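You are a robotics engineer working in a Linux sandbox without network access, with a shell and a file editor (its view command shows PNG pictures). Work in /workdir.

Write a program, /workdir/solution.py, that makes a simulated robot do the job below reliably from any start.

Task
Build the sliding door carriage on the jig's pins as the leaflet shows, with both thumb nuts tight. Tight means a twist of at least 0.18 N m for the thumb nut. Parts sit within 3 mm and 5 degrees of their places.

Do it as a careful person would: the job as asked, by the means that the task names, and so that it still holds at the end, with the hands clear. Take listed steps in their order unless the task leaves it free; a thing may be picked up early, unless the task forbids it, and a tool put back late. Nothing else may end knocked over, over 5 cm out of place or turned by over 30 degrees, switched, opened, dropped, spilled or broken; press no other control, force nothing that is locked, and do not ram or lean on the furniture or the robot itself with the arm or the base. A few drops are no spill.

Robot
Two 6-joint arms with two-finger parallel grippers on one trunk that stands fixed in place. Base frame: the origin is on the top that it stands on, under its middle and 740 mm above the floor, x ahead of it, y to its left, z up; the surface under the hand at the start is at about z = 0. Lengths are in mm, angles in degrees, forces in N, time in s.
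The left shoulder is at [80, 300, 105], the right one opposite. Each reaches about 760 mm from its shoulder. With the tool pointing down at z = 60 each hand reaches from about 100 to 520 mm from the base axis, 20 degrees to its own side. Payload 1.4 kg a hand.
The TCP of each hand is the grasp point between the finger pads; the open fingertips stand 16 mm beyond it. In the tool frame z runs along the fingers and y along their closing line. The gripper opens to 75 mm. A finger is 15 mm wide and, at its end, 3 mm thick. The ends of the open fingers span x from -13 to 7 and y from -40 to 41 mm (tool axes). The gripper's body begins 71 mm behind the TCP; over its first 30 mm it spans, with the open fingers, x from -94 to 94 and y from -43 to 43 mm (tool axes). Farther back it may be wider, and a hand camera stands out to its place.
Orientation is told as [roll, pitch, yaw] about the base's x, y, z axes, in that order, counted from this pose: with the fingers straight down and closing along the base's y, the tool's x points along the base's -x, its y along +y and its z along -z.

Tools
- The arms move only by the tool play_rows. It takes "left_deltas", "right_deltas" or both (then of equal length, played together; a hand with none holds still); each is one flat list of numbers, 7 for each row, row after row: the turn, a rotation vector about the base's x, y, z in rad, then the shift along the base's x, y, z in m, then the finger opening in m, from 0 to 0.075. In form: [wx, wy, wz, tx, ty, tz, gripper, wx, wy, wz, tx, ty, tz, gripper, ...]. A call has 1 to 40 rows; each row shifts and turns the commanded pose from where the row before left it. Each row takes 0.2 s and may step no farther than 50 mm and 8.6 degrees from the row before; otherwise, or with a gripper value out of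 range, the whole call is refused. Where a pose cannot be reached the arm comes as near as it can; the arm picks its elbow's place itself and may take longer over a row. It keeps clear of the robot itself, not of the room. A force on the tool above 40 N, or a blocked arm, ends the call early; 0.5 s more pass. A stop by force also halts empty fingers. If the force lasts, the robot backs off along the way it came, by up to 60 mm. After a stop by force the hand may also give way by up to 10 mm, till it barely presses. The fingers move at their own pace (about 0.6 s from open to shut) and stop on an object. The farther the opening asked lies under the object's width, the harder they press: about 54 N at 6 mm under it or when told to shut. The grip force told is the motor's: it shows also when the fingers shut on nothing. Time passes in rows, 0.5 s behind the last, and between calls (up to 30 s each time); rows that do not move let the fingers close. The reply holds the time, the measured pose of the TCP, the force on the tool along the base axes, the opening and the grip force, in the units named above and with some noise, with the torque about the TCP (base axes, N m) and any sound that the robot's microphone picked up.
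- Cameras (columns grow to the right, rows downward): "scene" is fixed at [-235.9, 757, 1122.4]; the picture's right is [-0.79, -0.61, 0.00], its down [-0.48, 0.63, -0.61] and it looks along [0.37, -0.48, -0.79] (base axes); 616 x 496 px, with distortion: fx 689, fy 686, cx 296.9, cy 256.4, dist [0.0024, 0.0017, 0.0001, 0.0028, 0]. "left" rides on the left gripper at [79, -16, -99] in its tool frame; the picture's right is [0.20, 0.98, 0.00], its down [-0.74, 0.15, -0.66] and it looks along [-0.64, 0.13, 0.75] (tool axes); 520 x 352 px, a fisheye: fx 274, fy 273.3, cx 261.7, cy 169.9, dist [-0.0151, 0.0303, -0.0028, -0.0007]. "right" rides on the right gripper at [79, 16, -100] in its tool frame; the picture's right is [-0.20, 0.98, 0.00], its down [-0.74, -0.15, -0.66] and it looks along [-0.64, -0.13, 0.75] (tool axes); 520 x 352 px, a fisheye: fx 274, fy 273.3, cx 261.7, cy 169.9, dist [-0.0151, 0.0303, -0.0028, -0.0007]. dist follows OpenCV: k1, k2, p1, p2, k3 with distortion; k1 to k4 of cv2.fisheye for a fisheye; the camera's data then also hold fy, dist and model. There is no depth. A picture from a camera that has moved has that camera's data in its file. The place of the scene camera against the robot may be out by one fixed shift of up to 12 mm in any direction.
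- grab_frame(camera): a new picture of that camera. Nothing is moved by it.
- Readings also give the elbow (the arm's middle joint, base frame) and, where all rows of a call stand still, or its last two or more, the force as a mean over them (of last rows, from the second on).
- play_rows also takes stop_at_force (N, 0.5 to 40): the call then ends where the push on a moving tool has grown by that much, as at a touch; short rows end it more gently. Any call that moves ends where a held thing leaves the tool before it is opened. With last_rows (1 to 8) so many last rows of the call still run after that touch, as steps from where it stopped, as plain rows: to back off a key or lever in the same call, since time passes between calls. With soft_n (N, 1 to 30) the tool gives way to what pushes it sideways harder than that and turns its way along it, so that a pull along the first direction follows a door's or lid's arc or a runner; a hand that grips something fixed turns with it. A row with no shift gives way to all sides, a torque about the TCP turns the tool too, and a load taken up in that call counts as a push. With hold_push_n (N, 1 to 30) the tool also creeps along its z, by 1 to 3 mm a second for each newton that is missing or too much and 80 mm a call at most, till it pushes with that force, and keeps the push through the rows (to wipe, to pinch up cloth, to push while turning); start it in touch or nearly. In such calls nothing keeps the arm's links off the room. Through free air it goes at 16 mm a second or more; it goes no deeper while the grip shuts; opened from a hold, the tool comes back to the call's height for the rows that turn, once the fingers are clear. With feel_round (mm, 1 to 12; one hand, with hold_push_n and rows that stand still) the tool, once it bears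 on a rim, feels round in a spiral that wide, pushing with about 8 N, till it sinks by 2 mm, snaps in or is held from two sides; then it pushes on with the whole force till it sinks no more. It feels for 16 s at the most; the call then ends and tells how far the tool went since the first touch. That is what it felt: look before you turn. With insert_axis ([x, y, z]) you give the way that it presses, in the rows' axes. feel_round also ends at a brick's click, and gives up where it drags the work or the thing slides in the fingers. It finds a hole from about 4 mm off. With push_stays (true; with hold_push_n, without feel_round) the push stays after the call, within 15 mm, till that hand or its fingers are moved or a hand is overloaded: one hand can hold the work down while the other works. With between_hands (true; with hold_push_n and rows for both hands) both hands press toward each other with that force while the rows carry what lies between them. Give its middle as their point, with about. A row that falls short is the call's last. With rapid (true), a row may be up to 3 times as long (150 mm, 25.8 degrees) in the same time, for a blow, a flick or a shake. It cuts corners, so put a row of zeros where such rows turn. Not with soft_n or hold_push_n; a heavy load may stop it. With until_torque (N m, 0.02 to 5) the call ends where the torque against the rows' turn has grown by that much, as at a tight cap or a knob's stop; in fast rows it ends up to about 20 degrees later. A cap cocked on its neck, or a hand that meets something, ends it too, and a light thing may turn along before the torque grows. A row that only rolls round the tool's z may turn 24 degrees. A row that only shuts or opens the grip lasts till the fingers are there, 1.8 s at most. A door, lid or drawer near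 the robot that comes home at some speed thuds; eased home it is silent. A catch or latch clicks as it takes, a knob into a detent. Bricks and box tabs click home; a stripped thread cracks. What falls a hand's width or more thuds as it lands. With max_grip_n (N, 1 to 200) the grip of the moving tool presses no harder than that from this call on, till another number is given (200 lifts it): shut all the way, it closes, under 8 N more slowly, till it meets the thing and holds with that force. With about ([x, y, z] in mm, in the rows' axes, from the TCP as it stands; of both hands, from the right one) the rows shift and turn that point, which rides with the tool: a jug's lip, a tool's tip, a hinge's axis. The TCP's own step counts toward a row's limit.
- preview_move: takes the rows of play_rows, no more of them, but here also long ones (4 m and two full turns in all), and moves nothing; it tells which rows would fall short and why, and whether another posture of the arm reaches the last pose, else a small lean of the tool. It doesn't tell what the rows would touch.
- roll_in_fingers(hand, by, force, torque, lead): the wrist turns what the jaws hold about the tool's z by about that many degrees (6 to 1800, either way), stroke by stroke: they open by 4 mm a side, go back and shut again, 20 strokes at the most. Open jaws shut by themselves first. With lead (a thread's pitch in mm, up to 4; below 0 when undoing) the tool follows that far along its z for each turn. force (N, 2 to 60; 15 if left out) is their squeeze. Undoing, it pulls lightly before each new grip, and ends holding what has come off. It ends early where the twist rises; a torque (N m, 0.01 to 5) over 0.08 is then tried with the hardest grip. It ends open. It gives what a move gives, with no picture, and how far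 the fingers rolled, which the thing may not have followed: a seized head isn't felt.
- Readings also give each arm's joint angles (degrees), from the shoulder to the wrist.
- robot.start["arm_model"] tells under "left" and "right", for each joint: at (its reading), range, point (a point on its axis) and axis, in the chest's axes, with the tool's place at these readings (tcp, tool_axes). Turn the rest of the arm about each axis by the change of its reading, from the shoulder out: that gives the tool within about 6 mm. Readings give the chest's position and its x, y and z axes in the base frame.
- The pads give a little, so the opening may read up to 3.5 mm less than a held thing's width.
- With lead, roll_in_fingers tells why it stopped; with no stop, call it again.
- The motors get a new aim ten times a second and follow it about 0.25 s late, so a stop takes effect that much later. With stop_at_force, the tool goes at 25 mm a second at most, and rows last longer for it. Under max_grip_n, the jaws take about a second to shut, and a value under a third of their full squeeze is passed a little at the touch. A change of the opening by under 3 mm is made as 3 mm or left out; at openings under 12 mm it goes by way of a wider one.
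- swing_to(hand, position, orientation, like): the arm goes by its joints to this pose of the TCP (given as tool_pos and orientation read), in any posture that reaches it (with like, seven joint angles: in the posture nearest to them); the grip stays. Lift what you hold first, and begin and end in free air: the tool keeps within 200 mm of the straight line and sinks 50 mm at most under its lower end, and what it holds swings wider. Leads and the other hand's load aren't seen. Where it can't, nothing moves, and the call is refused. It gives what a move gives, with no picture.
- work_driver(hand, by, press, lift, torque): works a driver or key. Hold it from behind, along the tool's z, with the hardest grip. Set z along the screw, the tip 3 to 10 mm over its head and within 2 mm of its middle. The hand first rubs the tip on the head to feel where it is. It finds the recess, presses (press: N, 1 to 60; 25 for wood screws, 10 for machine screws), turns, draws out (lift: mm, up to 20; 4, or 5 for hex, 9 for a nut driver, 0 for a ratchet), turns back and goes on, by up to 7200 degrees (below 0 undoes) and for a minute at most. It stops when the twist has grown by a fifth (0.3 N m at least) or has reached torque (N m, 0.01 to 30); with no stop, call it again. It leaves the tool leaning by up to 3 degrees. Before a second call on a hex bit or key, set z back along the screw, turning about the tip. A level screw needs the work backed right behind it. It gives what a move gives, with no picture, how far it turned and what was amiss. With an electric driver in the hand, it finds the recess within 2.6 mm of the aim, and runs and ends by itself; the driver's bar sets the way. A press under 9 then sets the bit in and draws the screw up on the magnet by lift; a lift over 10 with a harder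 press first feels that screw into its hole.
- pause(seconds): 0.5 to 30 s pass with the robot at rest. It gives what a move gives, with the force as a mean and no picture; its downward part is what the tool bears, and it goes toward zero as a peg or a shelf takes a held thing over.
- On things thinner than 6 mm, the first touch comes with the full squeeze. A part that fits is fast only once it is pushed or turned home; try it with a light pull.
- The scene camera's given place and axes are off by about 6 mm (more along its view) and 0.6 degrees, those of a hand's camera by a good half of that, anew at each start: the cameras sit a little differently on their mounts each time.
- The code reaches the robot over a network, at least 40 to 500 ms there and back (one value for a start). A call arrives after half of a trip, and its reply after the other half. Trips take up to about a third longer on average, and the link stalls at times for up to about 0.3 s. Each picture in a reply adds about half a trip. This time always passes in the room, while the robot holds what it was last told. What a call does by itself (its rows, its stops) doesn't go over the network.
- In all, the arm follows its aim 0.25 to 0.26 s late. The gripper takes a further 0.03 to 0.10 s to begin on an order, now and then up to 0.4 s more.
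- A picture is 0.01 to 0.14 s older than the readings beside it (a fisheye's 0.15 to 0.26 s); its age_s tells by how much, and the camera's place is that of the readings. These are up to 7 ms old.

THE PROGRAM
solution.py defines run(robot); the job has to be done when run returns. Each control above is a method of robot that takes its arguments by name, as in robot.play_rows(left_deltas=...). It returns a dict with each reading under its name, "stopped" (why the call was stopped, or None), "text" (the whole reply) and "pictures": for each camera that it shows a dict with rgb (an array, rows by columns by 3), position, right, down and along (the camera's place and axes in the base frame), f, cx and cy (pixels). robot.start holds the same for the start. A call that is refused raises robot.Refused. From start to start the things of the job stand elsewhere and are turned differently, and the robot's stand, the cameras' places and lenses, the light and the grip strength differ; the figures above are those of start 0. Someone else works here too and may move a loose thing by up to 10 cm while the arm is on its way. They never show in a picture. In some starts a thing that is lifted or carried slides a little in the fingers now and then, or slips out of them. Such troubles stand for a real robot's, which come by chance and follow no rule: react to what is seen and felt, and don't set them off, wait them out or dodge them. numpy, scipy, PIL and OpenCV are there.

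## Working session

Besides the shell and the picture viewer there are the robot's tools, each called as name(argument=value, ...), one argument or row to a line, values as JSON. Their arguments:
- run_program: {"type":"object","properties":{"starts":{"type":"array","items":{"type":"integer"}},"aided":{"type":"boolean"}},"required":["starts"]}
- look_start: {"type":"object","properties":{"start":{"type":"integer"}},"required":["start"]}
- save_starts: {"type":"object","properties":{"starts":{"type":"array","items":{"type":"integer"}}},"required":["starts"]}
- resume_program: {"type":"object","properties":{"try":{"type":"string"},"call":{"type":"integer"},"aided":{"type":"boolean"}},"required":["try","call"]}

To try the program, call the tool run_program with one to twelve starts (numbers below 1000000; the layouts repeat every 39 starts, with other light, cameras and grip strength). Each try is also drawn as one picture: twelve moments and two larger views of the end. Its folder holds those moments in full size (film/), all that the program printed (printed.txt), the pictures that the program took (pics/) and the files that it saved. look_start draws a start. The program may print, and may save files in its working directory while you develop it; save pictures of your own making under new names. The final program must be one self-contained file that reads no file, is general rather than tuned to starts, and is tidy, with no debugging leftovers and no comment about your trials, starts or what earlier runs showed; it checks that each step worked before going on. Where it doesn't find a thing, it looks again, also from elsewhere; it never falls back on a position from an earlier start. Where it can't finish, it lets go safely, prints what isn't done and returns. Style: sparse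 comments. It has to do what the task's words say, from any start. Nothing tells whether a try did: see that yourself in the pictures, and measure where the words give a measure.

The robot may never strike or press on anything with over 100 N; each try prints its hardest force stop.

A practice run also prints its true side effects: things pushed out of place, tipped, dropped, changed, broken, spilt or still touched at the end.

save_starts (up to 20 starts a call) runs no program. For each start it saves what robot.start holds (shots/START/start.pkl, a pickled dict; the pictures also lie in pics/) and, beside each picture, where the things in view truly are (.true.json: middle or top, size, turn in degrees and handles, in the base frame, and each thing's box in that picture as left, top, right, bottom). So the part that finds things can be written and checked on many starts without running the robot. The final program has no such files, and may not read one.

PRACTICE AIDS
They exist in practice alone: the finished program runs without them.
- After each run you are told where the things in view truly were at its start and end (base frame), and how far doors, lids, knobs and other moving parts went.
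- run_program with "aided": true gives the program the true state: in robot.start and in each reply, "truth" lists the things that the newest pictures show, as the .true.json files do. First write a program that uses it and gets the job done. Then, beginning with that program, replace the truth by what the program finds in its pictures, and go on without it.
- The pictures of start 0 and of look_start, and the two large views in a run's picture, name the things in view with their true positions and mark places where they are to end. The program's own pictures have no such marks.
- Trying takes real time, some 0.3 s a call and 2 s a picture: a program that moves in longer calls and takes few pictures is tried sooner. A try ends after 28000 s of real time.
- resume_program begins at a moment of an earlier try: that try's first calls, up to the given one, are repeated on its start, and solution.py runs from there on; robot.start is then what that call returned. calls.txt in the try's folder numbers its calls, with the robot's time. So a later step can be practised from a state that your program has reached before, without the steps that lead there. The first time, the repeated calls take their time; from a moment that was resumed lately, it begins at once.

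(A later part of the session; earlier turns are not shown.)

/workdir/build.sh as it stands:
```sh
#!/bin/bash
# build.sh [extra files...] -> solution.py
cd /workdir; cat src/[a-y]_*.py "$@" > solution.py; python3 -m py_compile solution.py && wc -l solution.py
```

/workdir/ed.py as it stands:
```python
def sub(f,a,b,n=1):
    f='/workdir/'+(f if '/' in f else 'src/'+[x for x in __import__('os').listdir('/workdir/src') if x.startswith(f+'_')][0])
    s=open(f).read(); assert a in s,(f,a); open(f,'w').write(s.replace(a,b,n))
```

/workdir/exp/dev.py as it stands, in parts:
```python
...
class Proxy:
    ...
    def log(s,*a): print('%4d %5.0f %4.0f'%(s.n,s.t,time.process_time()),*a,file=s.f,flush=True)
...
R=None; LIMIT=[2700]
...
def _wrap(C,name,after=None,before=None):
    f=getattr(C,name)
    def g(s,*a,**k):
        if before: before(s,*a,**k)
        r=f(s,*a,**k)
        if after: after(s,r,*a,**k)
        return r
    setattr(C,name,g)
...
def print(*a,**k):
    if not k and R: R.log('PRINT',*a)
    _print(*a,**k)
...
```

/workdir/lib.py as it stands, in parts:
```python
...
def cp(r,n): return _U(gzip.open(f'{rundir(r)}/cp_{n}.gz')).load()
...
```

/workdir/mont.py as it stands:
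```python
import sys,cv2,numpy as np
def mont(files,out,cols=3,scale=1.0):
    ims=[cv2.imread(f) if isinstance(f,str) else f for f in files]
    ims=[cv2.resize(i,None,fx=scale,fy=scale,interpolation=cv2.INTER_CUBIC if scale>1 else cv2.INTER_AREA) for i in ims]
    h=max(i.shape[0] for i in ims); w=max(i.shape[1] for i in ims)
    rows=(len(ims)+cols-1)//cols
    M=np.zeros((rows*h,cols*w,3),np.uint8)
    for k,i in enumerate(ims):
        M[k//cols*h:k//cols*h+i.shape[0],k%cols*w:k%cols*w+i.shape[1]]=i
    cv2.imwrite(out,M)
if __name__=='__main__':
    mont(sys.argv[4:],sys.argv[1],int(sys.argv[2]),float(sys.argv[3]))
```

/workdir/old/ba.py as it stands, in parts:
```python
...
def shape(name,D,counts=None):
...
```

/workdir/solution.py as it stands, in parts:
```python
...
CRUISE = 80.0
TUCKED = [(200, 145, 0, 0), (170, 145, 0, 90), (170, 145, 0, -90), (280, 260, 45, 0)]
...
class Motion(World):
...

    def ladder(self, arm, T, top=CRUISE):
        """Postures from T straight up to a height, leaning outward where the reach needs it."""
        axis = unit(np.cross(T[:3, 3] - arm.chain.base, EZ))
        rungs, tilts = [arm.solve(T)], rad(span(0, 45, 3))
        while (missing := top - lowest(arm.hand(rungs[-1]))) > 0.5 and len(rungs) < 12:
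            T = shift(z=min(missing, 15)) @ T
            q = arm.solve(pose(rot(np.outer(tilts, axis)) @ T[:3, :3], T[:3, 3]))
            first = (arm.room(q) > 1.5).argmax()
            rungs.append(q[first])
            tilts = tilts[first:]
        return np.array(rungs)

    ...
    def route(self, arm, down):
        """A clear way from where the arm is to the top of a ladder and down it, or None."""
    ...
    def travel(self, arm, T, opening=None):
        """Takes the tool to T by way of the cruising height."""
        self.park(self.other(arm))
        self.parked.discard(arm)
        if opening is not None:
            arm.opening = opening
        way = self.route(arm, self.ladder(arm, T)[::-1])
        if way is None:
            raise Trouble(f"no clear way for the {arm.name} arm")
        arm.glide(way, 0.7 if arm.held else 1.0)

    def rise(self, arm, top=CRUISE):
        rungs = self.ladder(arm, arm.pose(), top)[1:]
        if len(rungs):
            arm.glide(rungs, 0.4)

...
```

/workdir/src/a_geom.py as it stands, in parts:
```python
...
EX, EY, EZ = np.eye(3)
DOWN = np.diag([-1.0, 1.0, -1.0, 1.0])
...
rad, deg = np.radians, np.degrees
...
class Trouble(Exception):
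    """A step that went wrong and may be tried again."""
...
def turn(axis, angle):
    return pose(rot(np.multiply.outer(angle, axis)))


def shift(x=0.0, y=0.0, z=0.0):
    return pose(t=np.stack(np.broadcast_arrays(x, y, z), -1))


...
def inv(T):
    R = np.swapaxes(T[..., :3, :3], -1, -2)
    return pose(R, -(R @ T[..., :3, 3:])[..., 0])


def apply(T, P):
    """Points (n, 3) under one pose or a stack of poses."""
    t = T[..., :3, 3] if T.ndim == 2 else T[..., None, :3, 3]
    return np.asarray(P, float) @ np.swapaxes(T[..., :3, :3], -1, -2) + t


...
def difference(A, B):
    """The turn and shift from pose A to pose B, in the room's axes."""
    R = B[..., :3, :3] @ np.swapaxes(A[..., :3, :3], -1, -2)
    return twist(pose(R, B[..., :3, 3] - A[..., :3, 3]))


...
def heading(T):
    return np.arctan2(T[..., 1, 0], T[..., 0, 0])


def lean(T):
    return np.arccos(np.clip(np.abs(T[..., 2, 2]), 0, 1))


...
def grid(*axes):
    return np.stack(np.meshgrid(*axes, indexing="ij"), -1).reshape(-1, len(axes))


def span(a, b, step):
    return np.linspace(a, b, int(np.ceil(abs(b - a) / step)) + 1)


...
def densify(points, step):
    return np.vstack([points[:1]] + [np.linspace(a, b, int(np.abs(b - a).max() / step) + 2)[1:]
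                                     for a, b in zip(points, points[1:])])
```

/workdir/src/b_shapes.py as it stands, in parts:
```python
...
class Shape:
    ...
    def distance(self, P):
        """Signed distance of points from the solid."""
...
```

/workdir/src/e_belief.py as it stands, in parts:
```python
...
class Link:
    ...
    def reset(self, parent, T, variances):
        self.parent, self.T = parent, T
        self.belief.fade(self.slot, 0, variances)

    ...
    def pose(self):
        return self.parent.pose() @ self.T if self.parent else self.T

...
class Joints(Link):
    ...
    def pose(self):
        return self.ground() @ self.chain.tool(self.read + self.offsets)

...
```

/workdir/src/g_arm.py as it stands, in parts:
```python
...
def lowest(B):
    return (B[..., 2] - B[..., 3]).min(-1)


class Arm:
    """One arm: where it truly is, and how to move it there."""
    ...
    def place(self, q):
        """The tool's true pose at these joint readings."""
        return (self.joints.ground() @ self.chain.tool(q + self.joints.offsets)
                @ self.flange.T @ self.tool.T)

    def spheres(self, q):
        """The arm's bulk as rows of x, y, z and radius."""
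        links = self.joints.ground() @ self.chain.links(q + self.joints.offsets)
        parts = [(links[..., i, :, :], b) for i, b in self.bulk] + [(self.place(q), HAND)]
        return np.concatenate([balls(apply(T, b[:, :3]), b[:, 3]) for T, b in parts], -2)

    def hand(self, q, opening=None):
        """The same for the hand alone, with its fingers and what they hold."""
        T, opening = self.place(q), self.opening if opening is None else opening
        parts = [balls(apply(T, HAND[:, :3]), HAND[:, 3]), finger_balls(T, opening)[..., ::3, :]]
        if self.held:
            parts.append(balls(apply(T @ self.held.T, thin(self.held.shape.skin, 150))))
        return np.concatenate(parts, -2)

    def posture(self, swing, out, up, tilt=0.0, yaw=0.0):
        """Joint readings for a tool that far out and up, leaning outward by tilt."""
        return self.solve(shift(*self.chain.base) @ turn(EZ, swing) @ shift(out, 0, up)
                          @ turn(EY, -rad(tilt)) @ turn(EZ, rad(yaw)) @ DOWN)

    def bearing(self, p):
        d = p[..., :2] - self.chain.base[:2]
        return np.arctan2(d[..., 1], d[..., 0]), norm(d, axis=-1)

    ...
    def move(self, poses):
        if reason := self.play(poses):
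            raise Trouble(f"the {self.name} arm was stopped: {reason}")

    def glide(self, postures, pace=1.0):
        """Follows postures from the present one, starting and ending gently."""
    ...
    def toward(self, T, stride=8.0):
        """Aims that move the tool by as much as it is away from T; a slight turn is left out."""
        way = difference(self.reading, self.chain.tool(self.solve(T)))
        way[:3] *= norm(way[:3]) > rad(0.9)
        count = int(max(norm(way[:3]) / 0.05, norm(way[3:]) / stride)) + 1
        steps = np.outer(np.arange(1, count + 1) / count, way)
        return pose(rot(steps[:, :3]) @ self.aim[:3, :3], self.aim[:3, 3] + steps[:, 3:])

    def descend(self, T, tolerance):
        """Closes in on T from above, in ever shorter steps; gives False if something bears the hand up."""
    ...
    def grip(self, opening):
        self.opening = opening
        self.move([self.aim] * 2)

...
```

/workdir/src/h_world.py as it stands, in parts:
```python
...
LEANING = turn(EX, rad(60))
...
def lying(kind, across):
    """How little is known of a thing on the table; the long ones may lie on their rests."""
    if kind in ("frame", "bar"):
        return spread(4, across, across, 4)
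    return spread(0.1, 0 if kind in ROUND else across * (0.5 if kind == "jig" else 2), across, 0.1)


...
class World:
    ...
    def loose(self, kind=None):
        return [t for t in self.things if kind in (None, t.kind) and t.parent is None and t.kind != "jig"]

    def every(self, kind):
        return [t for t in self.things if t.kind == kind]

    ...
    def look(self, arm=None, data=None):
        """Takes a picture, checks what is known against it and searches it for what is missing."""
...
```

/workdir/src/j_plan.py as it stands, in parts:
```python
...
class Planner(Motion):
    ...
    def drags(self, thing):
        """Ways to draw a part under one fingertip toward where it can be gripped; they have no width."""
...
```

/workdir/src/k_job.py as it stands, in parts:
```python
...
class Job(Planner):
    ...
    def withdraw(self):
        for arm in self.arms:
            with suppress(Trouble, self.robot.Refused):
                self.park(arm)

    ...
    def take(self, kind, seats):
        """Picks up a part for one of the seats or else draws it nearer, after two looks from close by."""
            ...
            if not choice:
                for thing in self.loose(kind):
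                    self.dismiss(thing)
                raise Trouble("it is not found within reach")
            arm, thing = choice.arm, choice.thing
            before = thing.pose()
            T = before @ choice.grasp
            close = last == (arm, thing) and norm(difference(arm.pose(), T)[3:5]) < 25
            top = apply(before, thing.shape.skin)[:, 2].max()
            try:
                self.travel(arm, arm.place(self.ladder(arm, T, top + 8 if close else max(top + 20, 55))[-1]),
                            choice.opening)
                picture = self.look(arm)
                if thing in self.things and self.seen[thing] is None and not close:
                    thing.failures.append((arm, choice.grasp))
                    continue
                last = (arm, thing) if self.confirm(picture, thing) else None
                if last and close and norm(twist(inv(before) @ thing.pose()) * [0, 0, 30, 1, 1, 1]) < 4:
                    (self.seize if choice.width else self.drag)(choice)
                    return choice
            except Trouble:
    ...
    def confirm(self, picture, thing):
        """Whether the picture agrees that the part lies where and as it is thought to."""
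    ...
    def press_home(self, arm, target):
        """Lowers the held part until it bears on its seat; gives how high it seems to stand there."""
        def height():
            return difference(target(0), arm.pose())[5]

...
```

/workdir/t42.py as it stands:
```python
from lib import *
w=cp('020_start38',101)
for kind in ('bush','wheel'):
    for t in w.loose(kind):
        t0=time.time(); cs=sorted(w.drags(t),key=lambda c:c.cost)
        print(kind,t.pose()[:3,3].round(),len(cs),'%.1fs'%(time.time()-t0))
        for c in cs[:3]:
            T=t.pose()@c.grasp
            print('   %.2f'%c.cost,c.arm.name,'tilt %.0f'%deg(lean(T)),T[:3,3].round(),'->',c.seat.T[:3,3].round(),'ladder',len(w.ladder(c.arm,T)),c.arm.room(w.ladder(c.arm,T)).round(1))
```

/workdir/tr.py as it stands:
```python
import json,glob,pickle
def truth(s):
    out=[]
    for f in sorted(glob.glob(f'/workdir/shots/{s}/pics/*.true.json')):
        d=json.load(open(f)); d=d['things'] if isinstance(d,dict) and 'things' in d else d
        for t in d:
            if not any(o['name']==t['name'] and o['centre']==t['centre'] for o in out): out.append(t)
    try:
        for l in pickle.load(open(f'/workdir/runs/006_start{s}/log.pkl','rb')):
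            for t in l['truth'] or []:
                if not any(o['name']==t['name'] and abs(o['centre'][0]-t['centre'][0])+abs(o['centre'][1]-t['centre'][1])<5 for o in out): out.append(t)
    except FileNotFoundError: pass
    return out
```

View /workdir/v/m.png

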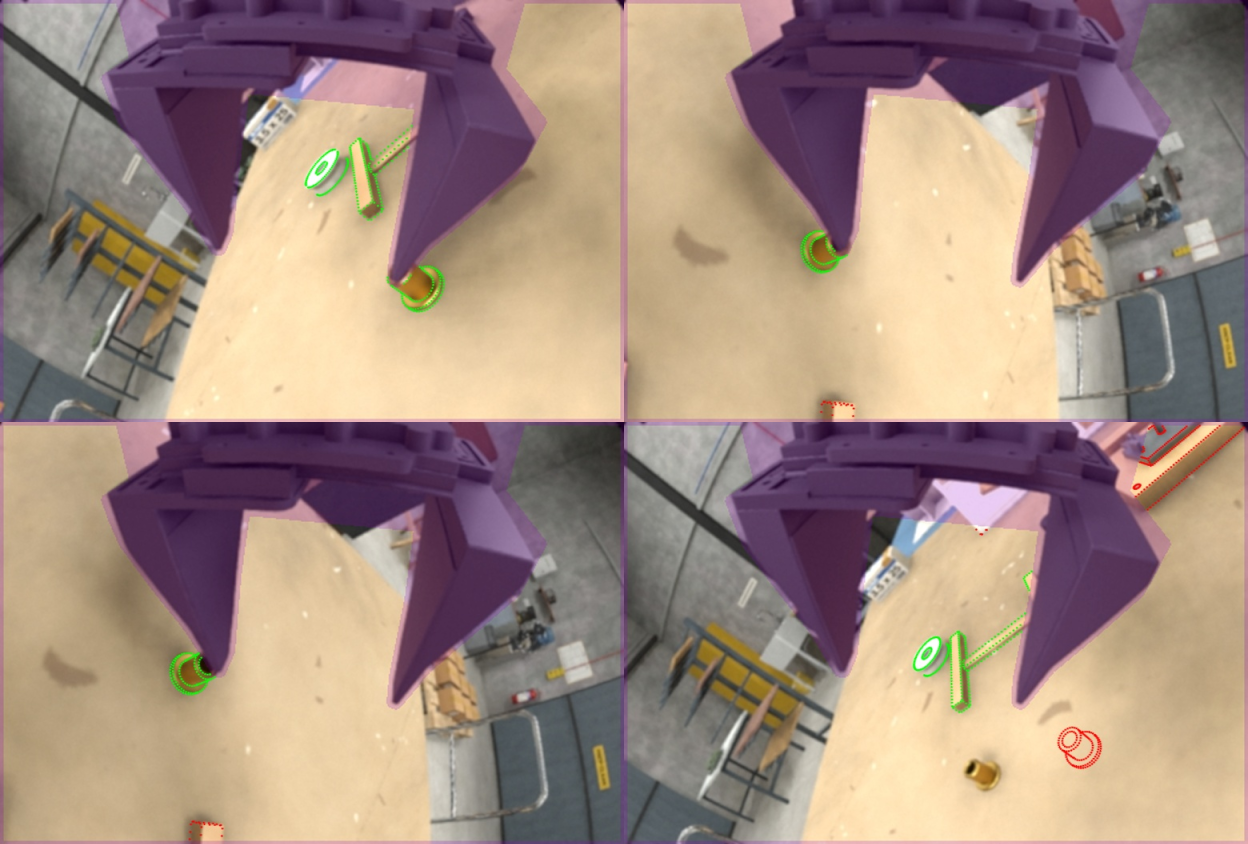

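```bash
cd /workdir && python3 - <<'E'
from ed import sub
sub('k','''        T = thing.pose() @ choice.grasp
        arm.descend(shift(z=4) @ T, 1.5)
        self.press_home(arm, lambda height: shift(z=height) @ T)
        way = difference(thing.pose(), choice.seat.T)[3:]
        thing.reset(None, choice.seat.T, lying(thing.kind, 8))
        arm.move(arm.toward(shift(*way - 5 * EZ) @ arm.pose(), 4))
        self.rise(arm)
        self.look(arm)
''','''        arm.descend(thing.pose() @ choice.grasp, 1.5)
        for way in (-14 * EZ, difference(thing.pose(), choice.seat.T)[3:]):
            arm.move(arm.toward(shift(*way) @ arm.pose(), 4))
        thing.reset(None, choice.seat.T, lying(thing.kind, 8))
        self.rise(arm)
        if not self.confirm(self.look(arm), thing):
            raise Trouble("it has not followed the finger")
''')
sub('k','''            try:
                self.travel(arm, arm.place(self.ladder(arm, T, top + 8 if close else max(top + 20, 55))[-1]),
                            choice.opening)
''','''            arm.opening = choice.opening
            try:
                self.travel(arm, arm.place(self.ladder(arm, T, top + 8 if close else max(top + 20, 55))[-1]))
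''')
E
cat > exp/r38.py <<'E'
def _go(w):
    LIMIT[0]=520
    for k in ('wheel','bush'):
        for i in range(3):
            far=[t for t in w.loose(k) if t.pose()[0,3]>640]
            if not far: break
            near=[t for t in w.loose(k) if t not in far]
            for t in near: t.kind,t.k0='rests',t.kind
            w.missing=lambda k:0
            w.choices=lambda kind,seats: sorted(w.drags(far[0]),key=lambda c:c.cost)
            try: w.take(k,[])
            except Trouble as e: R.log('TROUBLE',e); w.rise(w.arms[k=='wheel']); break
            finally:
                for t in near: t.kind=t.k0
    w.withdraw()
RESUME=('/workdir/runs/020_start38/cp_101.gz',_go)
_wrap(Job,'drag',lambda w,r,c:R.log('DRAGGED',c.thing.pose()[:3,3],w.seen.get(c.thing)),lambda w,c:R.log('DRAG',deg(lean(c.grasp)),(c.thing.pose()@c.grasp)[:3,3],c.seat.T[:3,3]))
_wrap(Arm,'move',lambda a,r,p:a.opening==75 and R.log('    mv',a.pose()[:3,3],'lag',difference(a.aim,a.reading)[3:],'F',a.force))
E
./build.sh exp/dev.py exp/r38.py
```

```text
2205 solution.py
```

resume_program(
  try="020_start38",
  call=101,
)

```text
start 38: the program ran to its end; ended at 202 s after 7 calls; force stops 0; side effects: none; picture: runs/026_start38/film.png
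truly, at the start (base frame, mm): carriage frame middle [427.0, 87.0, 22.0], turned 101.0 degrees; axle bush middle [702.0, 125.0, 10.0], turned -135.0 degrees; grooved door wheel middle [761.0, -47.0, 8.0], turned -102.0 degrees; axle bush middle [212.0, -38.0, 10.0], turned -82.0 degrees; grooved door wheel middle [329.0, 87.0, 8.0], turned 21.0 degrees; anti-jump block middle [113.0, -128.0, 9.0], turned 45.0 degrees; end buffer middle [14.0, -92.0, 9.0], turned 179.0 degrees; track wiper middle [516.0, -185.0, 9.0], turned -133.0 degrees; cover bar middle [192.0, 178.0, 9.0], turned -11.0 degrees; thumb nut middle [564.0, -108.0, 8.0], turned -76.0 degrees; thumb nut middle [204.0, -229.0, 8.0], turned -109.0 degrees; leaflet middle [454.0, -364.0, 133.0], turned -177.0 degrees
truly, at the end (base frame, mm): carriage frame middle [370.0, -82.0, 40.0], turned -180.0 degrees; axle bush middle [702.0, 125.0, 10.0], turned -135.0 degrees; grooved door wheel middle [761.0, -47.0, 8.0], turned -102.0 degrees; axle bush middle [212.0, -38.0, 10.0], turned -82.0 degrees; grooved door wheel middle [329.0, 87.0, 8.0], turned 21.0 degrees; anti-jump block middle [113.0, -128.0, 9.0], turned 45.0 degrees; end buffer middle [14.0, -92.0, 9.0], turned 179.0 degrees; track wiper middle [516.0, -185.0, 9.0], turned -133.0 degrees; cover bar middle [192.0, 178.0, 9.0], turned -11.0 degrees; thumb nut middle [564.0, -108.0, 8.0], turned -76.0 degrees; thumb nut middle [204.0, -229.0, 8.0], turned -109.0 degrees; taped screw carton middle [910.0, -450.0, 30.0], turned -174.0 degrees; leaflet middle [451.0, -380.0, 133.0], turned -174.0 degrees
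, in g
    r=f(s,*a,**k)
  File "solution.py", line 1236, in look
    picture = self.prepare(data, arm)
  File "solution.py", line 2113, in g
    if before: before(s,*a,**k)
               ~~~~~~^^^^^^^^^^
  File "solution.py", line 2133, in _prep
    dump((w,arm,{k:v for k,v in data.items() if k!='rgb'}),'W%04d.gz'%R.n)
    ~~~~^^^^^^^^^^^^^^^^^^^^^^^^^^^^^^^^^^^^^^^^^^^^^^^^^^^^^^^^^^^^^^^^^^
  File "solution.py", line 2130, in dump
    with gzip.open(f,'wb',1) as g: _P(g).dump(o)
                                   ~~~~~~~~~~^^^
AttributeError: Can't get local object '_go.<locals>.<lambda>'
```

```bash
cd /workdir && cat runs/026_start38/log.txt | head -12 | cut -c1-170; ls runs/026_start38/film | tr '\n' ' '; cat runs/026_start38/calls.txt | tail -8
```

```text
 105   201    2     mv [756.84 -50.03 109.69] lag [ 0.47 -2.47  9.23] F [-0.1  0.   0.5]
 108   202    2 Traceback (most recent call last):
  File "solution.py", line 2174, in run
    w=_U(gzip.open(RESUME[0])).load(); R.n=int(RESUME[0].split('_')[-1][:-3]); RESUME[1](w)
                                                                               ~~~~~~~~~^^^
  File "solution.py", line 2198, in _go
    try: w.take(k,[])
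         ~~~~~~^^^^^^
  File "solution.py", line 1845, in take
    picture = self.look(arm)
  File "solution.py", line 2114, in g
    r=f(s,*a,**k)
00_186s.png 01_186s.png 02_186s.png 03_201s.png 04_201s.png 05_201s.png 06_201s.png 07_201s.png 08_201s.png 09_202s.png 10_202s.png 11_202s.png 101 185.6 s grab_frame
102 187.1 s preview_move
103 193.7 s play_rows
104 193.8 s preview_move
105 200.7 s play_rows
106 200.8 s grab_frame
107 201.9 s pause
108 201.9 s grab_frame
```

View /workdir/runs/026_start38/film.png

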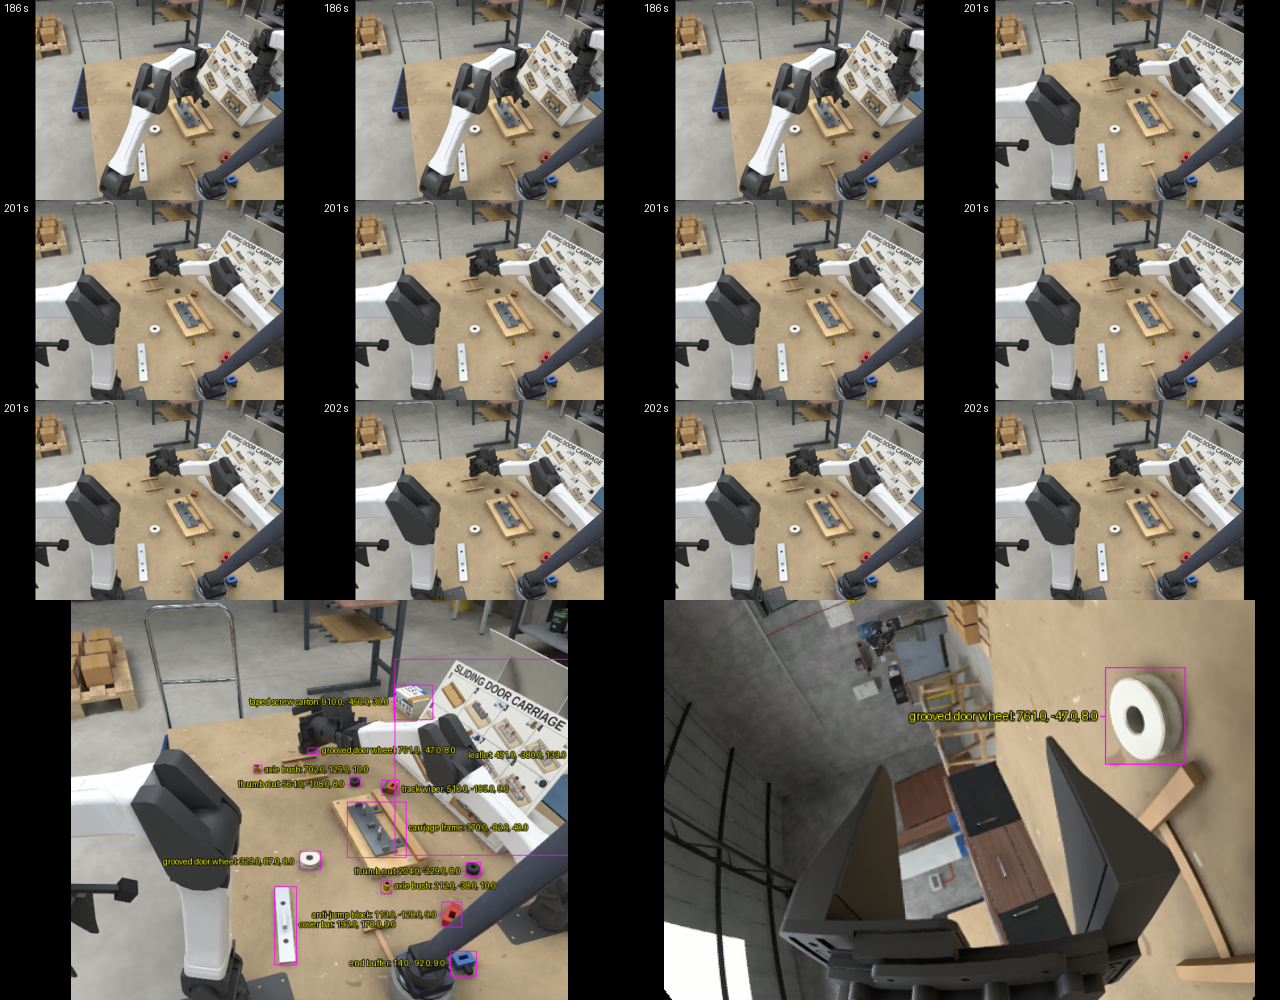

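```bash
cd /workdir && cat > t43.py <<'E'
from lib import *
w=cp('020_start38',101); Arm.allows=lambda s,p:True
L=w.every('leaflet')[0]; print('leaflet',(L.pose()@shift(0,151))[:3,3],deg(heading(L.pose())))
t=[t for t in w.loose('wheel') if t.pose()[0,3]>700][0]
c=min(w.drags(t),key=lambda c:c.cost); arm=c.arm; arm.opening=75.
print('now',arm.pose()[:3,3],deg(arm.joints.read))
T=arm.place(w.ladder(arm,t.pose()@c.grasp,55)[-1])
way=w.route(arm,w.ladder(arm,T)[::-1]); print(deg(way))
P=densify(np.vstack([arm.joints.read,way]),.1)
for q in P[::2]:
    B=np.vstack([arm.spheres(q),arm.hand(q)]); d=L.shape.distance(apply(inv(L.pose()),B[:,:3]))-B[:,3]
    print(arm.place(q)[:3,3].round(),'%.0f'%d.min(),d.argmin(),B[d.argmin()].round())
E
export OMP_NUM_THREADS=1 OPENBLAS_NUM_THREADS=1; python3 t43.py
```

```text
leaflet [ 454.47 -343.09  135.01] -176.6900229070376
now [ 253.86 -332.97  143.31] [ -8.79  -3.87 105.22  81.93  92.25   4.4 ]AttributeError: 'NoneType' object has no attribute 'degrees'

The above exception was the direct cause of the following exception:

Traceback (most recent call last):
  File "/workdir/t43.py", line 8, in <module>
    way=w.route(arm,w.ladder(arm,T)[::-1]); print(deg(way))
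                                                  ~~~^^^^^
TypeError: loop of ufunc does not support argument 0 of type NoneType which has no callable degrees method
```

```bash
cd /workdir && python3 - <<'E'
from ed import sub
sub('./t43.py',"t=[t for","a=w.arms[0]; a.joints.read=a.posture(rad(70),*TUCKED[0]); print('foot',(L.pose()@inv(LEANING)@shift(0,96))[:3,3])\nt=[t for")
E
export OMP_NUM_THREADS=1 OPENBLAS_NUM_THREADS=1; python3 t43.py
```

```text
leaflet [ 454.47 -343.09  135.01] -176.6900229070376
foot [ 455.68 -363.63    4.25]
now [ 253.86 -332.97  143.31] [ -8.79  -3.87 105.22  81.93  92.25   4.4 ]
[[ 19.37  -3.64 104.42  82.03  92.14   2.04]
 [ 24.67  71.81  31.62   4.53  96.2  -85.23]
 [ 24.67  71.87  33.76   2.33  96.2  -85.23]
 [ 24.68  72.38  36.17  -0.58  96.21 -85.23]]
[ 254. -333.  143.] -14 83 [ 293. -395.  176.    0.]
[ 258. -293.  144.] 15 47 [ 257. -333.  128.    0.]
[ 253. -252.  145.] 51 47 [ 262. -292.  129.    0.]
[ 289. -222.  142.] 76 47 [ 306. -259.  126.    0.]
[ 371. -200.  135.] 91 49 [ 394. -236.  126.    0.]
[ 452. -177.  129.] 90 33 [ 364. -249.  197.   27.]
[ 529. -151.  125.] 87 33 [ 443. -237.  179.   27.]
[ 599. -126.  122.] 90 33 [ 519. -221.  166.   27.]
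[ 660. -101.  121.] 98 33 [ 585. -204.  157.   27.]
[709. -77. 122.] 90 6 [ 169. -248.  175.   45.]
[744. -57. 124.] 81 6 [ 177. -243.  156.   45.]
[757. -48. 115.] 77 6 [ 181. -241.  145.   45.]
```

```bash
cd /workdir && grep -n "travel(\|ladder(" src/*.py | cut -c1-170; python3 - <<'E'
from ed import sub
sub('i','''    def ladder(self, arm, T, top=CRUISE):''','''    def ladder(self, arm, T, top=CRUISE, opening=None):''')
sub('i','''lowest(arm.hand(rungs[-1]))) > 0.5''','''lowest(arm.hand(rungs[-1], opening))) > 0.5''')
sub('i','''        """Takes the tool to T by way of the cruising height."""''','''        """Takes the tool to T by way of the cruising height; the fingers open only once it is there."""''')
sub('i','''        if opening is not None:
            arm.opening = opening
''','''        opening = arm.opening if opening is None else opening
        arm.opening = min(arm.opening, opening)
''')
sub('i','''        arm.glide(way, 0.7 if arm.held else 1.0)
''','''        arm.glide(way, 0.7 if arm.held else 1.0)
        if opening > arm.opening:
            arm.grip(opening)
''')
sub('k','''            top = apply(before, thing.shape.skin)[:, 2].max()
            arm.opening = choice.opening
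            try:
                self.travel(arm, arm.place(self.ladder(arm, T, top + 8 if close else max(top + 20, 55))[-1]))
''','''            top = apply(before, thing.shape.skin)[:, 2].max()
            above = self.ladder(arm, T, top + 8 if close else max(top + 20, 55), choice.opening)[-1]
            try:
                self.travel(arm, arm.place(above), choice.opening)
''')
E
cat > exp/r38.py <<'E'
FAR=[]
def _go(w):
    LIMIT[0]=520
    World.missing=lambda s,k:0
    Planner.choices=lambda s,kind,seats: sorted(s.drags(FAR[0]),key=lambda c:c.cost)
    for k in ('wheel','bush'):
        for i in range(3):
            FAR[:]=[t for t in w.loose(k) if t.pose()[0,3]>645]
            if not FAR: break
            try: w.take(k,[])
            except Trouble as e: R.log('TROUBLE',e); w.rise(w.arms[k=='wheel']); break
    w.withdraw()
RESUME=('/workdir/runs/020_start38/cp_101.gz',_go)
_wrap(Job,'drag',lambda w,r,c:R.log('DRAGGED',c.thing.pose()[:3,3],w.seen.get(c.thing)),lambda w,c:R.log('DRAG',deg(lean(c.grasp)),(c.thing.pose()@c.grasp)[:3,3],c.seat.T[:3,3]))
_wrap(Arm,'move',lambda a,r,p:a.opening==75 and R.log('    mv',a.pose()[:3,3],'lag',difference(a.aim,a.reading)[3:],'F',a.force))
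E
./build.sh exp/dev.py exp/r38.py
```

```text
src/i_motion.py:33:    def ladder(self, arm, T, top=CRUISE):
src/i_motion.py:62:        up = self.ladder(arm, arm.pose())
src/i_motion.py:72:    def travel(self, arm, T, opening=None):
src/i_motion.py:78:        way = self.route(arm, self.ladder(arm, T)[::-1])
src/i_motion.py:84:        rungs = self.ladder(arm, arm.pose(), top)[1:]
src/i_motion.py:121:                self.travel(arm, arm.place(q))
src/i_motion.py:141:                    self.travel(arm, arm.place(q), 0.0)
src/k_job.py:93:                self.travel(arm, arm.place(self.ladder(arm, T, top + 8 if close else max(top + 20, 55))[-1]))
src/k_job.py:181:        self.travel(arm, arm.place(self.ladder(arm, target(free), lowest(arm.hand(arm.solve(target(free)))) + 10)[-1]))
src/k_job.py:244:                self.travel(arm, T)
src/k_job.py:289:        self.travel(arm, tool(stroke[0], 22), 37.0)
2204 solution.py
```

resume_program(
  try="020_start38",
  call=101,
)

```text
start 38: the program ran to its end; ended at 335 s after 94 calls; force stops 0; side effects: none; picture: runs/027_start38/film.png
truly, at the start (base frame, mm): carriage frame middle [427.0, 87.0, 22.0], turned 101.0 degrees; axle bush middle [702.0, 125.0, 10.0], turned -135.0 degrees; grooved door wheel middle [761.0, -47.0, 8.0], turned -102.0 degrees; axle bush middle [212.0, -38.0, 10.0], turned -82.0 degrees; grooved door wheel middle [329.0, 87.0, 8.0], turned 21.0 degrees; anti-jump block middle [113.0, -128.0, 9.0], turned 45.0 degrees; end buffer middle [14.0, -92.0, 9.0], turned 179.0 degrees; track wiper middle [516.0, -185.0, 9.0], turned -133.0 degrees; cover bar middle [192.0, 178.0, 9.0], turned -11.0 degrees; thumb nut middle [564.0, -108.0, 8.0], turned -76.0 degrees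; thumb nut middle [204.0, -229.0, 8.0], turned -109.0 degrees; leaflet middle [454.0, -364.0, 133.0], turned -177.0 degrees
truly, at the end (base frame, mm): carriage frame middle [370.0, -82.0, 40.0], turned -180.0 degrees; axle bush middle [699.0, 125.0, 10.0], turned -135.0 degrees; grooved door wheel middle [634.0, -133.0, 8.0], turned -97.0 degrees; axle bush middle [212.0, -38.0, 10.0], turned -82.0 degrees; grooved door wheel middle [329.0, 87.0, 8.0], turned 21.0 degrees; anti-jump block middle [113.0, -128.0, 9.0], turned 45.0 degrees; end buffer middle [14.0, -92.0, 9.0], turned 179.0 degrees; track wiper middle [516.0, -185.0, 9.0], turned -133.0 degrees; cover bar middle [192.0, 178.0, 9.0], turned -11.0 degrees; thumb nut middle [564.0, -108.0, 8.0], turned -76.0 degrees; thumb nut middle [204.0, -229.0, 8.0], turned -109.0 degrees; leaflet middle [454.0, -364.0, 133.0], turned -177.0 degrees
```

```bash
cd /workdir && cat runs/027_start38/log.txt | cut -c1-150
```

```text
 106   202    2     mv [757.05 -49.71 102.12] lag [ 0.54 -1.22  0.2 ] F [-1.4  0.6  0.1]
 106   202    2   grip 75.0 -> 74.8 [-1.4  0.6  0.1] 0.0
 109   203    2 look r whe:0.90 res:0.72 
 110   206    3     mv [758.07 -48.78  71.63] lag [ 0.31 -0.71  3.34] F [ 0.4 -0.4  0.5]
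 113   207    3 look r whe:0.69 
 113   207    3 DRAG 74.9485496908944 [757.7  -48.12  57.61] [ 722.19 -105.23   -0.06]
 114   208    3     mv [758.43 -47.82  64.12] lag [ 0.92 -0.    4.9 ] F [0.  0.5 0.2]
 115   209    3     mv [757.78 -48.05  58.7 ] lag [1.03 0.13 4.3 ] F [-0.2 -0.7  1. ]
 116   210    3     mv [757.76 -48.26  58.91] lag [ 1.17 -0.07  5.51] F [0.7 0.4 0.4]
 117   211    3     mv [758.45 -49.65  59.42] lag [ 2.01 -1.57  7.21] F [ 4.1  0.7 -0.2]
 118   212    3     mv [757.36 -46.7   58.29] lag [ 1.78 -0.14  7.81] F [-3.9 -1.6  2.6]
 118   212    3   descended [ 0.18 -0.58  0.04] [-0.34  1.42  0.68]
 119   213    3     mv [759.85 -46.3   58.1 ] lag [ 4.69  0.39 21.42] F [ 0.5 -1.   1.3]
 120   217    3     mv [ 721.68 -100.84   60.16] lag [ 6.89  5.82 23.4 ] F [3.  1.8 1.5]
 121   220    3     mv [ 722.2  -100.69  119.68] lag [  0.34   0.09 -10.25] F [ 0.  -0.1  0.3]
 124   221    4 look r whe:0.95 res:0.62 
 124   221    4 DRAGGED [739.52 -81.23  -0.03] 0.9548763649130138
 125   226    5     mv [743.29 -82.68 102.31] lag [ 1.33 -1.39  3.78] F [-4.2 -2.5  0.1]
 128   227    5 look r whe:0.96 res:0.64 
 129   230    7     mv [743.63 -80.17  72.53] lag [ 1.24 -1.12  5.78] F [ 2.6  1.  -0.4]
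 132   232    7 look r whe:0.83 bus:0.66 
 132   232    7 DRAG 64.90444905821495 [742.46 -79.66  57.88] [ 673.45 -107.05   -0.04]
 133   233    7     mv [743.24 -79.29  64.4 ] lag [ 1.82 -0.28  5.91] F [ 3.6  1.2 -0.8]
 134   234    7     mv [742.22 -79.79  57.42] lag [ 1.66 -0.66  3.62] F [-4.3 -2.9  0.5]
 134   234    7   descended [ 0.17  0.09 -0.17] [-0.25 -0.13 -0.46]
 135   235    7     mv [744.75 -78.16  57.83] lag [ 4.59  0.88 17.73] F [ 0.6 -0.6  1.8]
 136   239    7     mv [ 682.75 -102.76   57.62] lag [ 9.4  3.8 17.3] F [1.5 1.1 1.9]
 137   242    7     mv [ 683.87 -103.    115.04] lag [ 1.02 -0.33 -8.43] F [-0.1 -0.3 -0.2]
 140   243    7 look r whe:0.94 bus:0.65 
 140   243    8 DRAGGED [ 682.3  -102.11   -0.03] 0.9395371050723604
 141   249   11     mv [695.44 -96.67 100.71] lag [0.05 2.17 4.37] F [-1.6 -0.6  0.5]
 144   250   11 look r whe:0.93 bus:0.70 res:0.83 
 145   255   14     mv [695.38 -96.99  74.71] lag [-0.38  1.82 10.43] F [-0.3 -0.2  0.5]
 148   256   14 look r whe:0.93 bus:0.68 res:0.69 
 148   256   14 DRAG 49.88999151514754 [695.44 -98.97  55.81] [ 622.62 -141.91   -0.03]
 149   258   14     mv [695.09 -98.65  59.35] lag [-0.78  1.64  3.75] F [-1.9 -0.8  0.4]
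 150   258   14     mv [696.72 -98.89  57.47] lag [0.5  1.86 5.27] F [-0.1 -0.1  0.5]
 151   259   14     mv [697.99 -98.37  57.47] lag [3.15 2.63 6.65] F [0.5 0.3 1.1]
 152   260   14     mv [696.15 -99.35  56.5 ] lag [3.86 2.28 7.2 ] F [ 2.3  1.  -0.1]
 152   260   14   descended [-0.2  -0.63  0.33] [ 0.71 -0.38  0.7 ]
 153   261   14     mv [698.96 -98.26  55.04] lag [ 6.85  3.42 19.52] F [-0.5  0.8  2.6]
 154   266   14     mv [ 643.74 -135.4    55.25] lag [11.5   6.3  19.53] F [1.6 0.8 2.7]
 155   268   14     mv [ 642.74 -135.64  110.57] lag [ -1.25  -0.32 -11.28] F [ 0.   0.  -0.1]
 158   270   14 look r whe:0.93 nut:0.53 bus:0.34 res:0.60 
 158   270   14 DRAGGED [ 631.01 -137.22   -0.01] 0.9340711220503378
 160   281   18     mv [ 228.17 -330.61  145.38] lag [0.68 0.06 0.83] F [ 0.  -0.2 -0.5]
 163   291   18     mv [714.21 120.09  98.92] lag [0.44 0.44 2.73] F [-0.8  0.9 -0.8]
 163   291   18   grip 75.0 -> 75.1 [-0.8  0.9 -0.8] 0.0
 166   292   18 look l bus:0.70 
 169   305   21     mv [713.89 115.11  72.73] lag [ 0.93 -2.56  4.95] F [-0.4  1.   1.4]
 172   307   21 look l bus:0.66 
 172   307   21 DRAG 50.00406345548216 [713.17 117.53  59.73] [629.79 136.11   0.  ]
 173   308   21     mv [713.87 118.13  67.85] lag [ 1.01 -0.97  5.34] F [-0.1  1.4  1. ]
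 174   308   21     mv [713.73 116.42  61.68] lag [ 1.47 -2.11  5.27] F [ 1.9 -0.2  0.7]
 175   309   21     mv [715.12 117.17  61.54] lag [ 3.42 -2.49  7.1 ] F [1.9 0.2 0. ]
 176   310   21     mv [714.61 117.73  61.13] lag [ 4.92 -2.35  8.47] F [-0.1 -0.6  0.4]
 177   311   21     mv [711.87 118.02  60.85] lag [ 3.57 -1.89  9.57] F [-1.3  0.9  0.3]
 178   312   21     mv [713.3  117.63  60.76] lag [ 3.65 -1.81 10.59] F [-1.2  0.1  0. ]
 179   312   21     mv [713.71 116.04  61.35] lag [ 4.16 -3.31 12.23] F [ 2.9 -1.   1.2]
 180   313   21     mv [714.59 117.16  61.18] lag [ 5.59 -3.72 13.68] F [ 2.5 -0.6  1.7]
 181   314   21     mv [714.94 118.08  61.61] lag [ 7.43 -3.21 15.54] F [ 4.  -1.   2.5]
 182   315   21     mv [713.9  117.49  61.62] lag [ 8.28 -3.3  17.4 ] F [ 3.9 -0.3  2.1]
 183   315   21     mv [711.34 117.25  60.  ] lag [ 6.44 -3.58 17.67] F [-3.2  0.3  1.3]
 184   316   21     mv [712.35 118.06  60.11] lag [ 5.61 -3.07 18.05] F [-3.6 -0.5  1.8]
 184   316   21   descended [-0.15  0.38  0.06] [-0.81  0.53  0.38]
 185   318   21     mv [716.7  116.92  60.32] lag [10.05 -4.17 32.27] F [ 0.4 -0.1  0.8]
 186   322   21     mv [645.85 131.69  41.86] lag [ 9.78 -3.54 13.85] F [ 1.9 -1.5  1.7]
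 187   324   21     mv [645.94 131.67 115.71] lag [ 0.09 -0.08 -5.54] F [ 1.  -1.   0.3]
 192   327   21   SWAY [2.62 0.47]
 192   327   21 look l bus:0.00 
 192   327   21   forget bush [630. 136.   0.] 1
 192   327   21 TROUBLE it has not followed the finger
 193   329   21     mv [645.88 131.24 118.5 ] lag [-0.07 -0.16 -2.66] F [-0.1 -0.7 -0.8]
 195   335   21     mv [130.95 489.07 148.16] lag [2.39 1.27 3.08] F [0.  0.8 0.4]
 195   335   21 END pics 25
```

```bash
cd /workdir && python3 - <<'E'
from ed import sub
sub('j','''        top = top[top[:, 2] > top[:, 2].max() - 1]
''','''        top = top[top[:, 2] > top[:, 2].max() - 1].mean(0)
''')
sub('j','''            swing, out = arm.bearing(top)
            for inward, tilt, roll in grid([0, 0.6], rad(span(-25, 75, 5)), rad([-90, 90])):
                R = turn(EZ, swing.mean()) @ turn(EY, -tilt) @ turn(EZ, roll) @ DOWN
                spot = (1 - inward) * top.mean(0) + inward * top[out.argmin()]
                T = shift(*spot) @ R @ shift(1, np.copysign(40, R[2, 1]), -16)
''','''            for beyond, tilt, roll in grid([10, 0, -13], rad(span(-25, 75, 6.5)), rad([-90, 90])):
                T = shift(*top) @ turn(EZ, arm.bearing(top)[0]) @ shift(beyond) @ turn(EY, -tilt) @ turn(EZ, roll) @ DOWN
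                T = T @ shift(1, np.copysign(40, T[2, 1]), -16)
''')
sub('j','cost.min() + 1.5 * inward + mistrust','cost.min() - beyond / 8 + mistrust')
sub('k','''        arm.descend(thing.pose() @ choice.grasp, 1.5)
        for way in (-14 * EZ,''','''        arm.descend(shift(z=3) @ thing.pose() @ choice.grasp, 1.5)
        for way in (-20 * EZ,''')
E
export OMP_NUM_THREADS=1 OPENBLAS_NUM_THREADS=1; python3 t42.py | tail -8; ./build.sh exp/dev.py exp/r38.py
```

```text
wheel [329.  89.   0.] 167 12.7s
   4.89 right tilt 0 [313.  64.  31.] -> [258. 103.   0.] ladder 6 [15.4 12.2  8.9  5.3  1.6  6.2]
   4.90 left tilt 0 [305. 107.  31.] -> [399. 103.   0.] ladder 6 [30.3 28.5 25.2 21.9 18.5 17.4]
   4.90 left tilt 0 [369.  59.  31.] -> [258. 103.   0.] ladder 6 [22.4 21.7 18.7 15.5 12.2 11. ]
wheel [761. -45.  -0.] 6 1.4s
   24.17 right tilt 75 [757. -48.  58.] -> [ 721. -105.   -0.] ladder 5 [6.6 6.4 6.  5.4 5.1]
   24.21 right tilt 75 [756. -46.  58.] -> [ 721. -105.   -0.] ladder 5 [6.5 6.3 5.9 5.3 5.1]
   25.47 right tilt 75 [744. -52.  58.] -> [ 721. -105.   -0.] ladder 5 [10.2 10.1  9.8  9.4  9.2]
2202 solution.py
```

resume_program(
  try="020_start38",
  call=101,
)

```text
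start 38: the program ran to its end; ended at 316 s after 76 calls; force stops 0; side effects: none; picture: runs/028_start38/film.png
truly, at the start (base frame, mm): carriage frame middle [427.0, 87.0, 22.0], turned 101.0 degrees; axle bush middle [702.0, 125.0, 10.0], turned -135.0 degrees; grooved door wheel middle [761.0, -47.0, 8.0], turned -102.0 degrees; axle bush middle [212.0, -38.0, 10.0], turned -82.0 degrees; grooved door wheel middle [329.0, 87.0, 8.0], turned 21.0 degrees; anti-jump block middle [113.0, -128.0, 9.0], turned 45.0 degrees; end buffer middle [14.0, -92.0, 9.0], turned 179.0 degrees; track wiper middle [516.0, -185.0, 9.0], turned -133.0 degrees; cover bar middle [192.0, 178.0, 9.0], turned -11.0 degrees; thumb nut middle [564.0, -108.0, 8.0], turned -76.0 degrees; thumb nut middle [204.0, -229.0, 8.0], turned -109.0 degrees; leaflet middle [454.0, -364.0, 133.0], turned -177.0 degrees
truly, at the end (base frame, mm): carriage frame middle [370.0, -82.0, 40.0], turned -180.0 degrees; axle bush middle [642.0, 135.0, 10.0], turned -134.0 degrees; grooved door wheel middle [634.0, -125.0, 8.0], turned -99.0 degrees; axle bush middle [212.0, -38.0, 10.0], turned -82.0 degrees; grooved door wheel middle [329.0, 87.0, 8.0], turned 21.0 degrees; anti-jump block middle [113.0, -128.0, 9.0], turned 45.0 degrees; end buffer middle [14.0, -92.0, 9.0], turned 179.0 degrees; track wiper middle [516.0, -185.0, 9.0], turned -133.0 degrees; cover bar middle [192.0, 178.0, 9.0], turned -11.0 degrees; thumb nut middle [564.0, -108.0, 8.0], turned -76.0 degrees; thumb nut middle [204.0, -229.0, 8.0], turned -109.0 degrees; leaflet middle [454.0, -364.0, 133.0], turned -177.0 degrees
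```

```bash
cd /workdir && cat >> exp/dev.py <<'E'
_wrap(Job,'drag',lambda w,r,c:R.log('DRAGGED',c.thing.pose()[:3,3],w.seen.get(c.thing)),lambda w,c:R.log('DRAG',deg(lean(c.grasp)),(c.thing.pose()@c.grasp)[:3,3],c.seat.T[:3,3]))
E
./build.sh exp/dev.py; df -h /workdir | tail -1
```

```text
2188 solution.py
/dev/vda        252G  9.2G   72G  12% /
```

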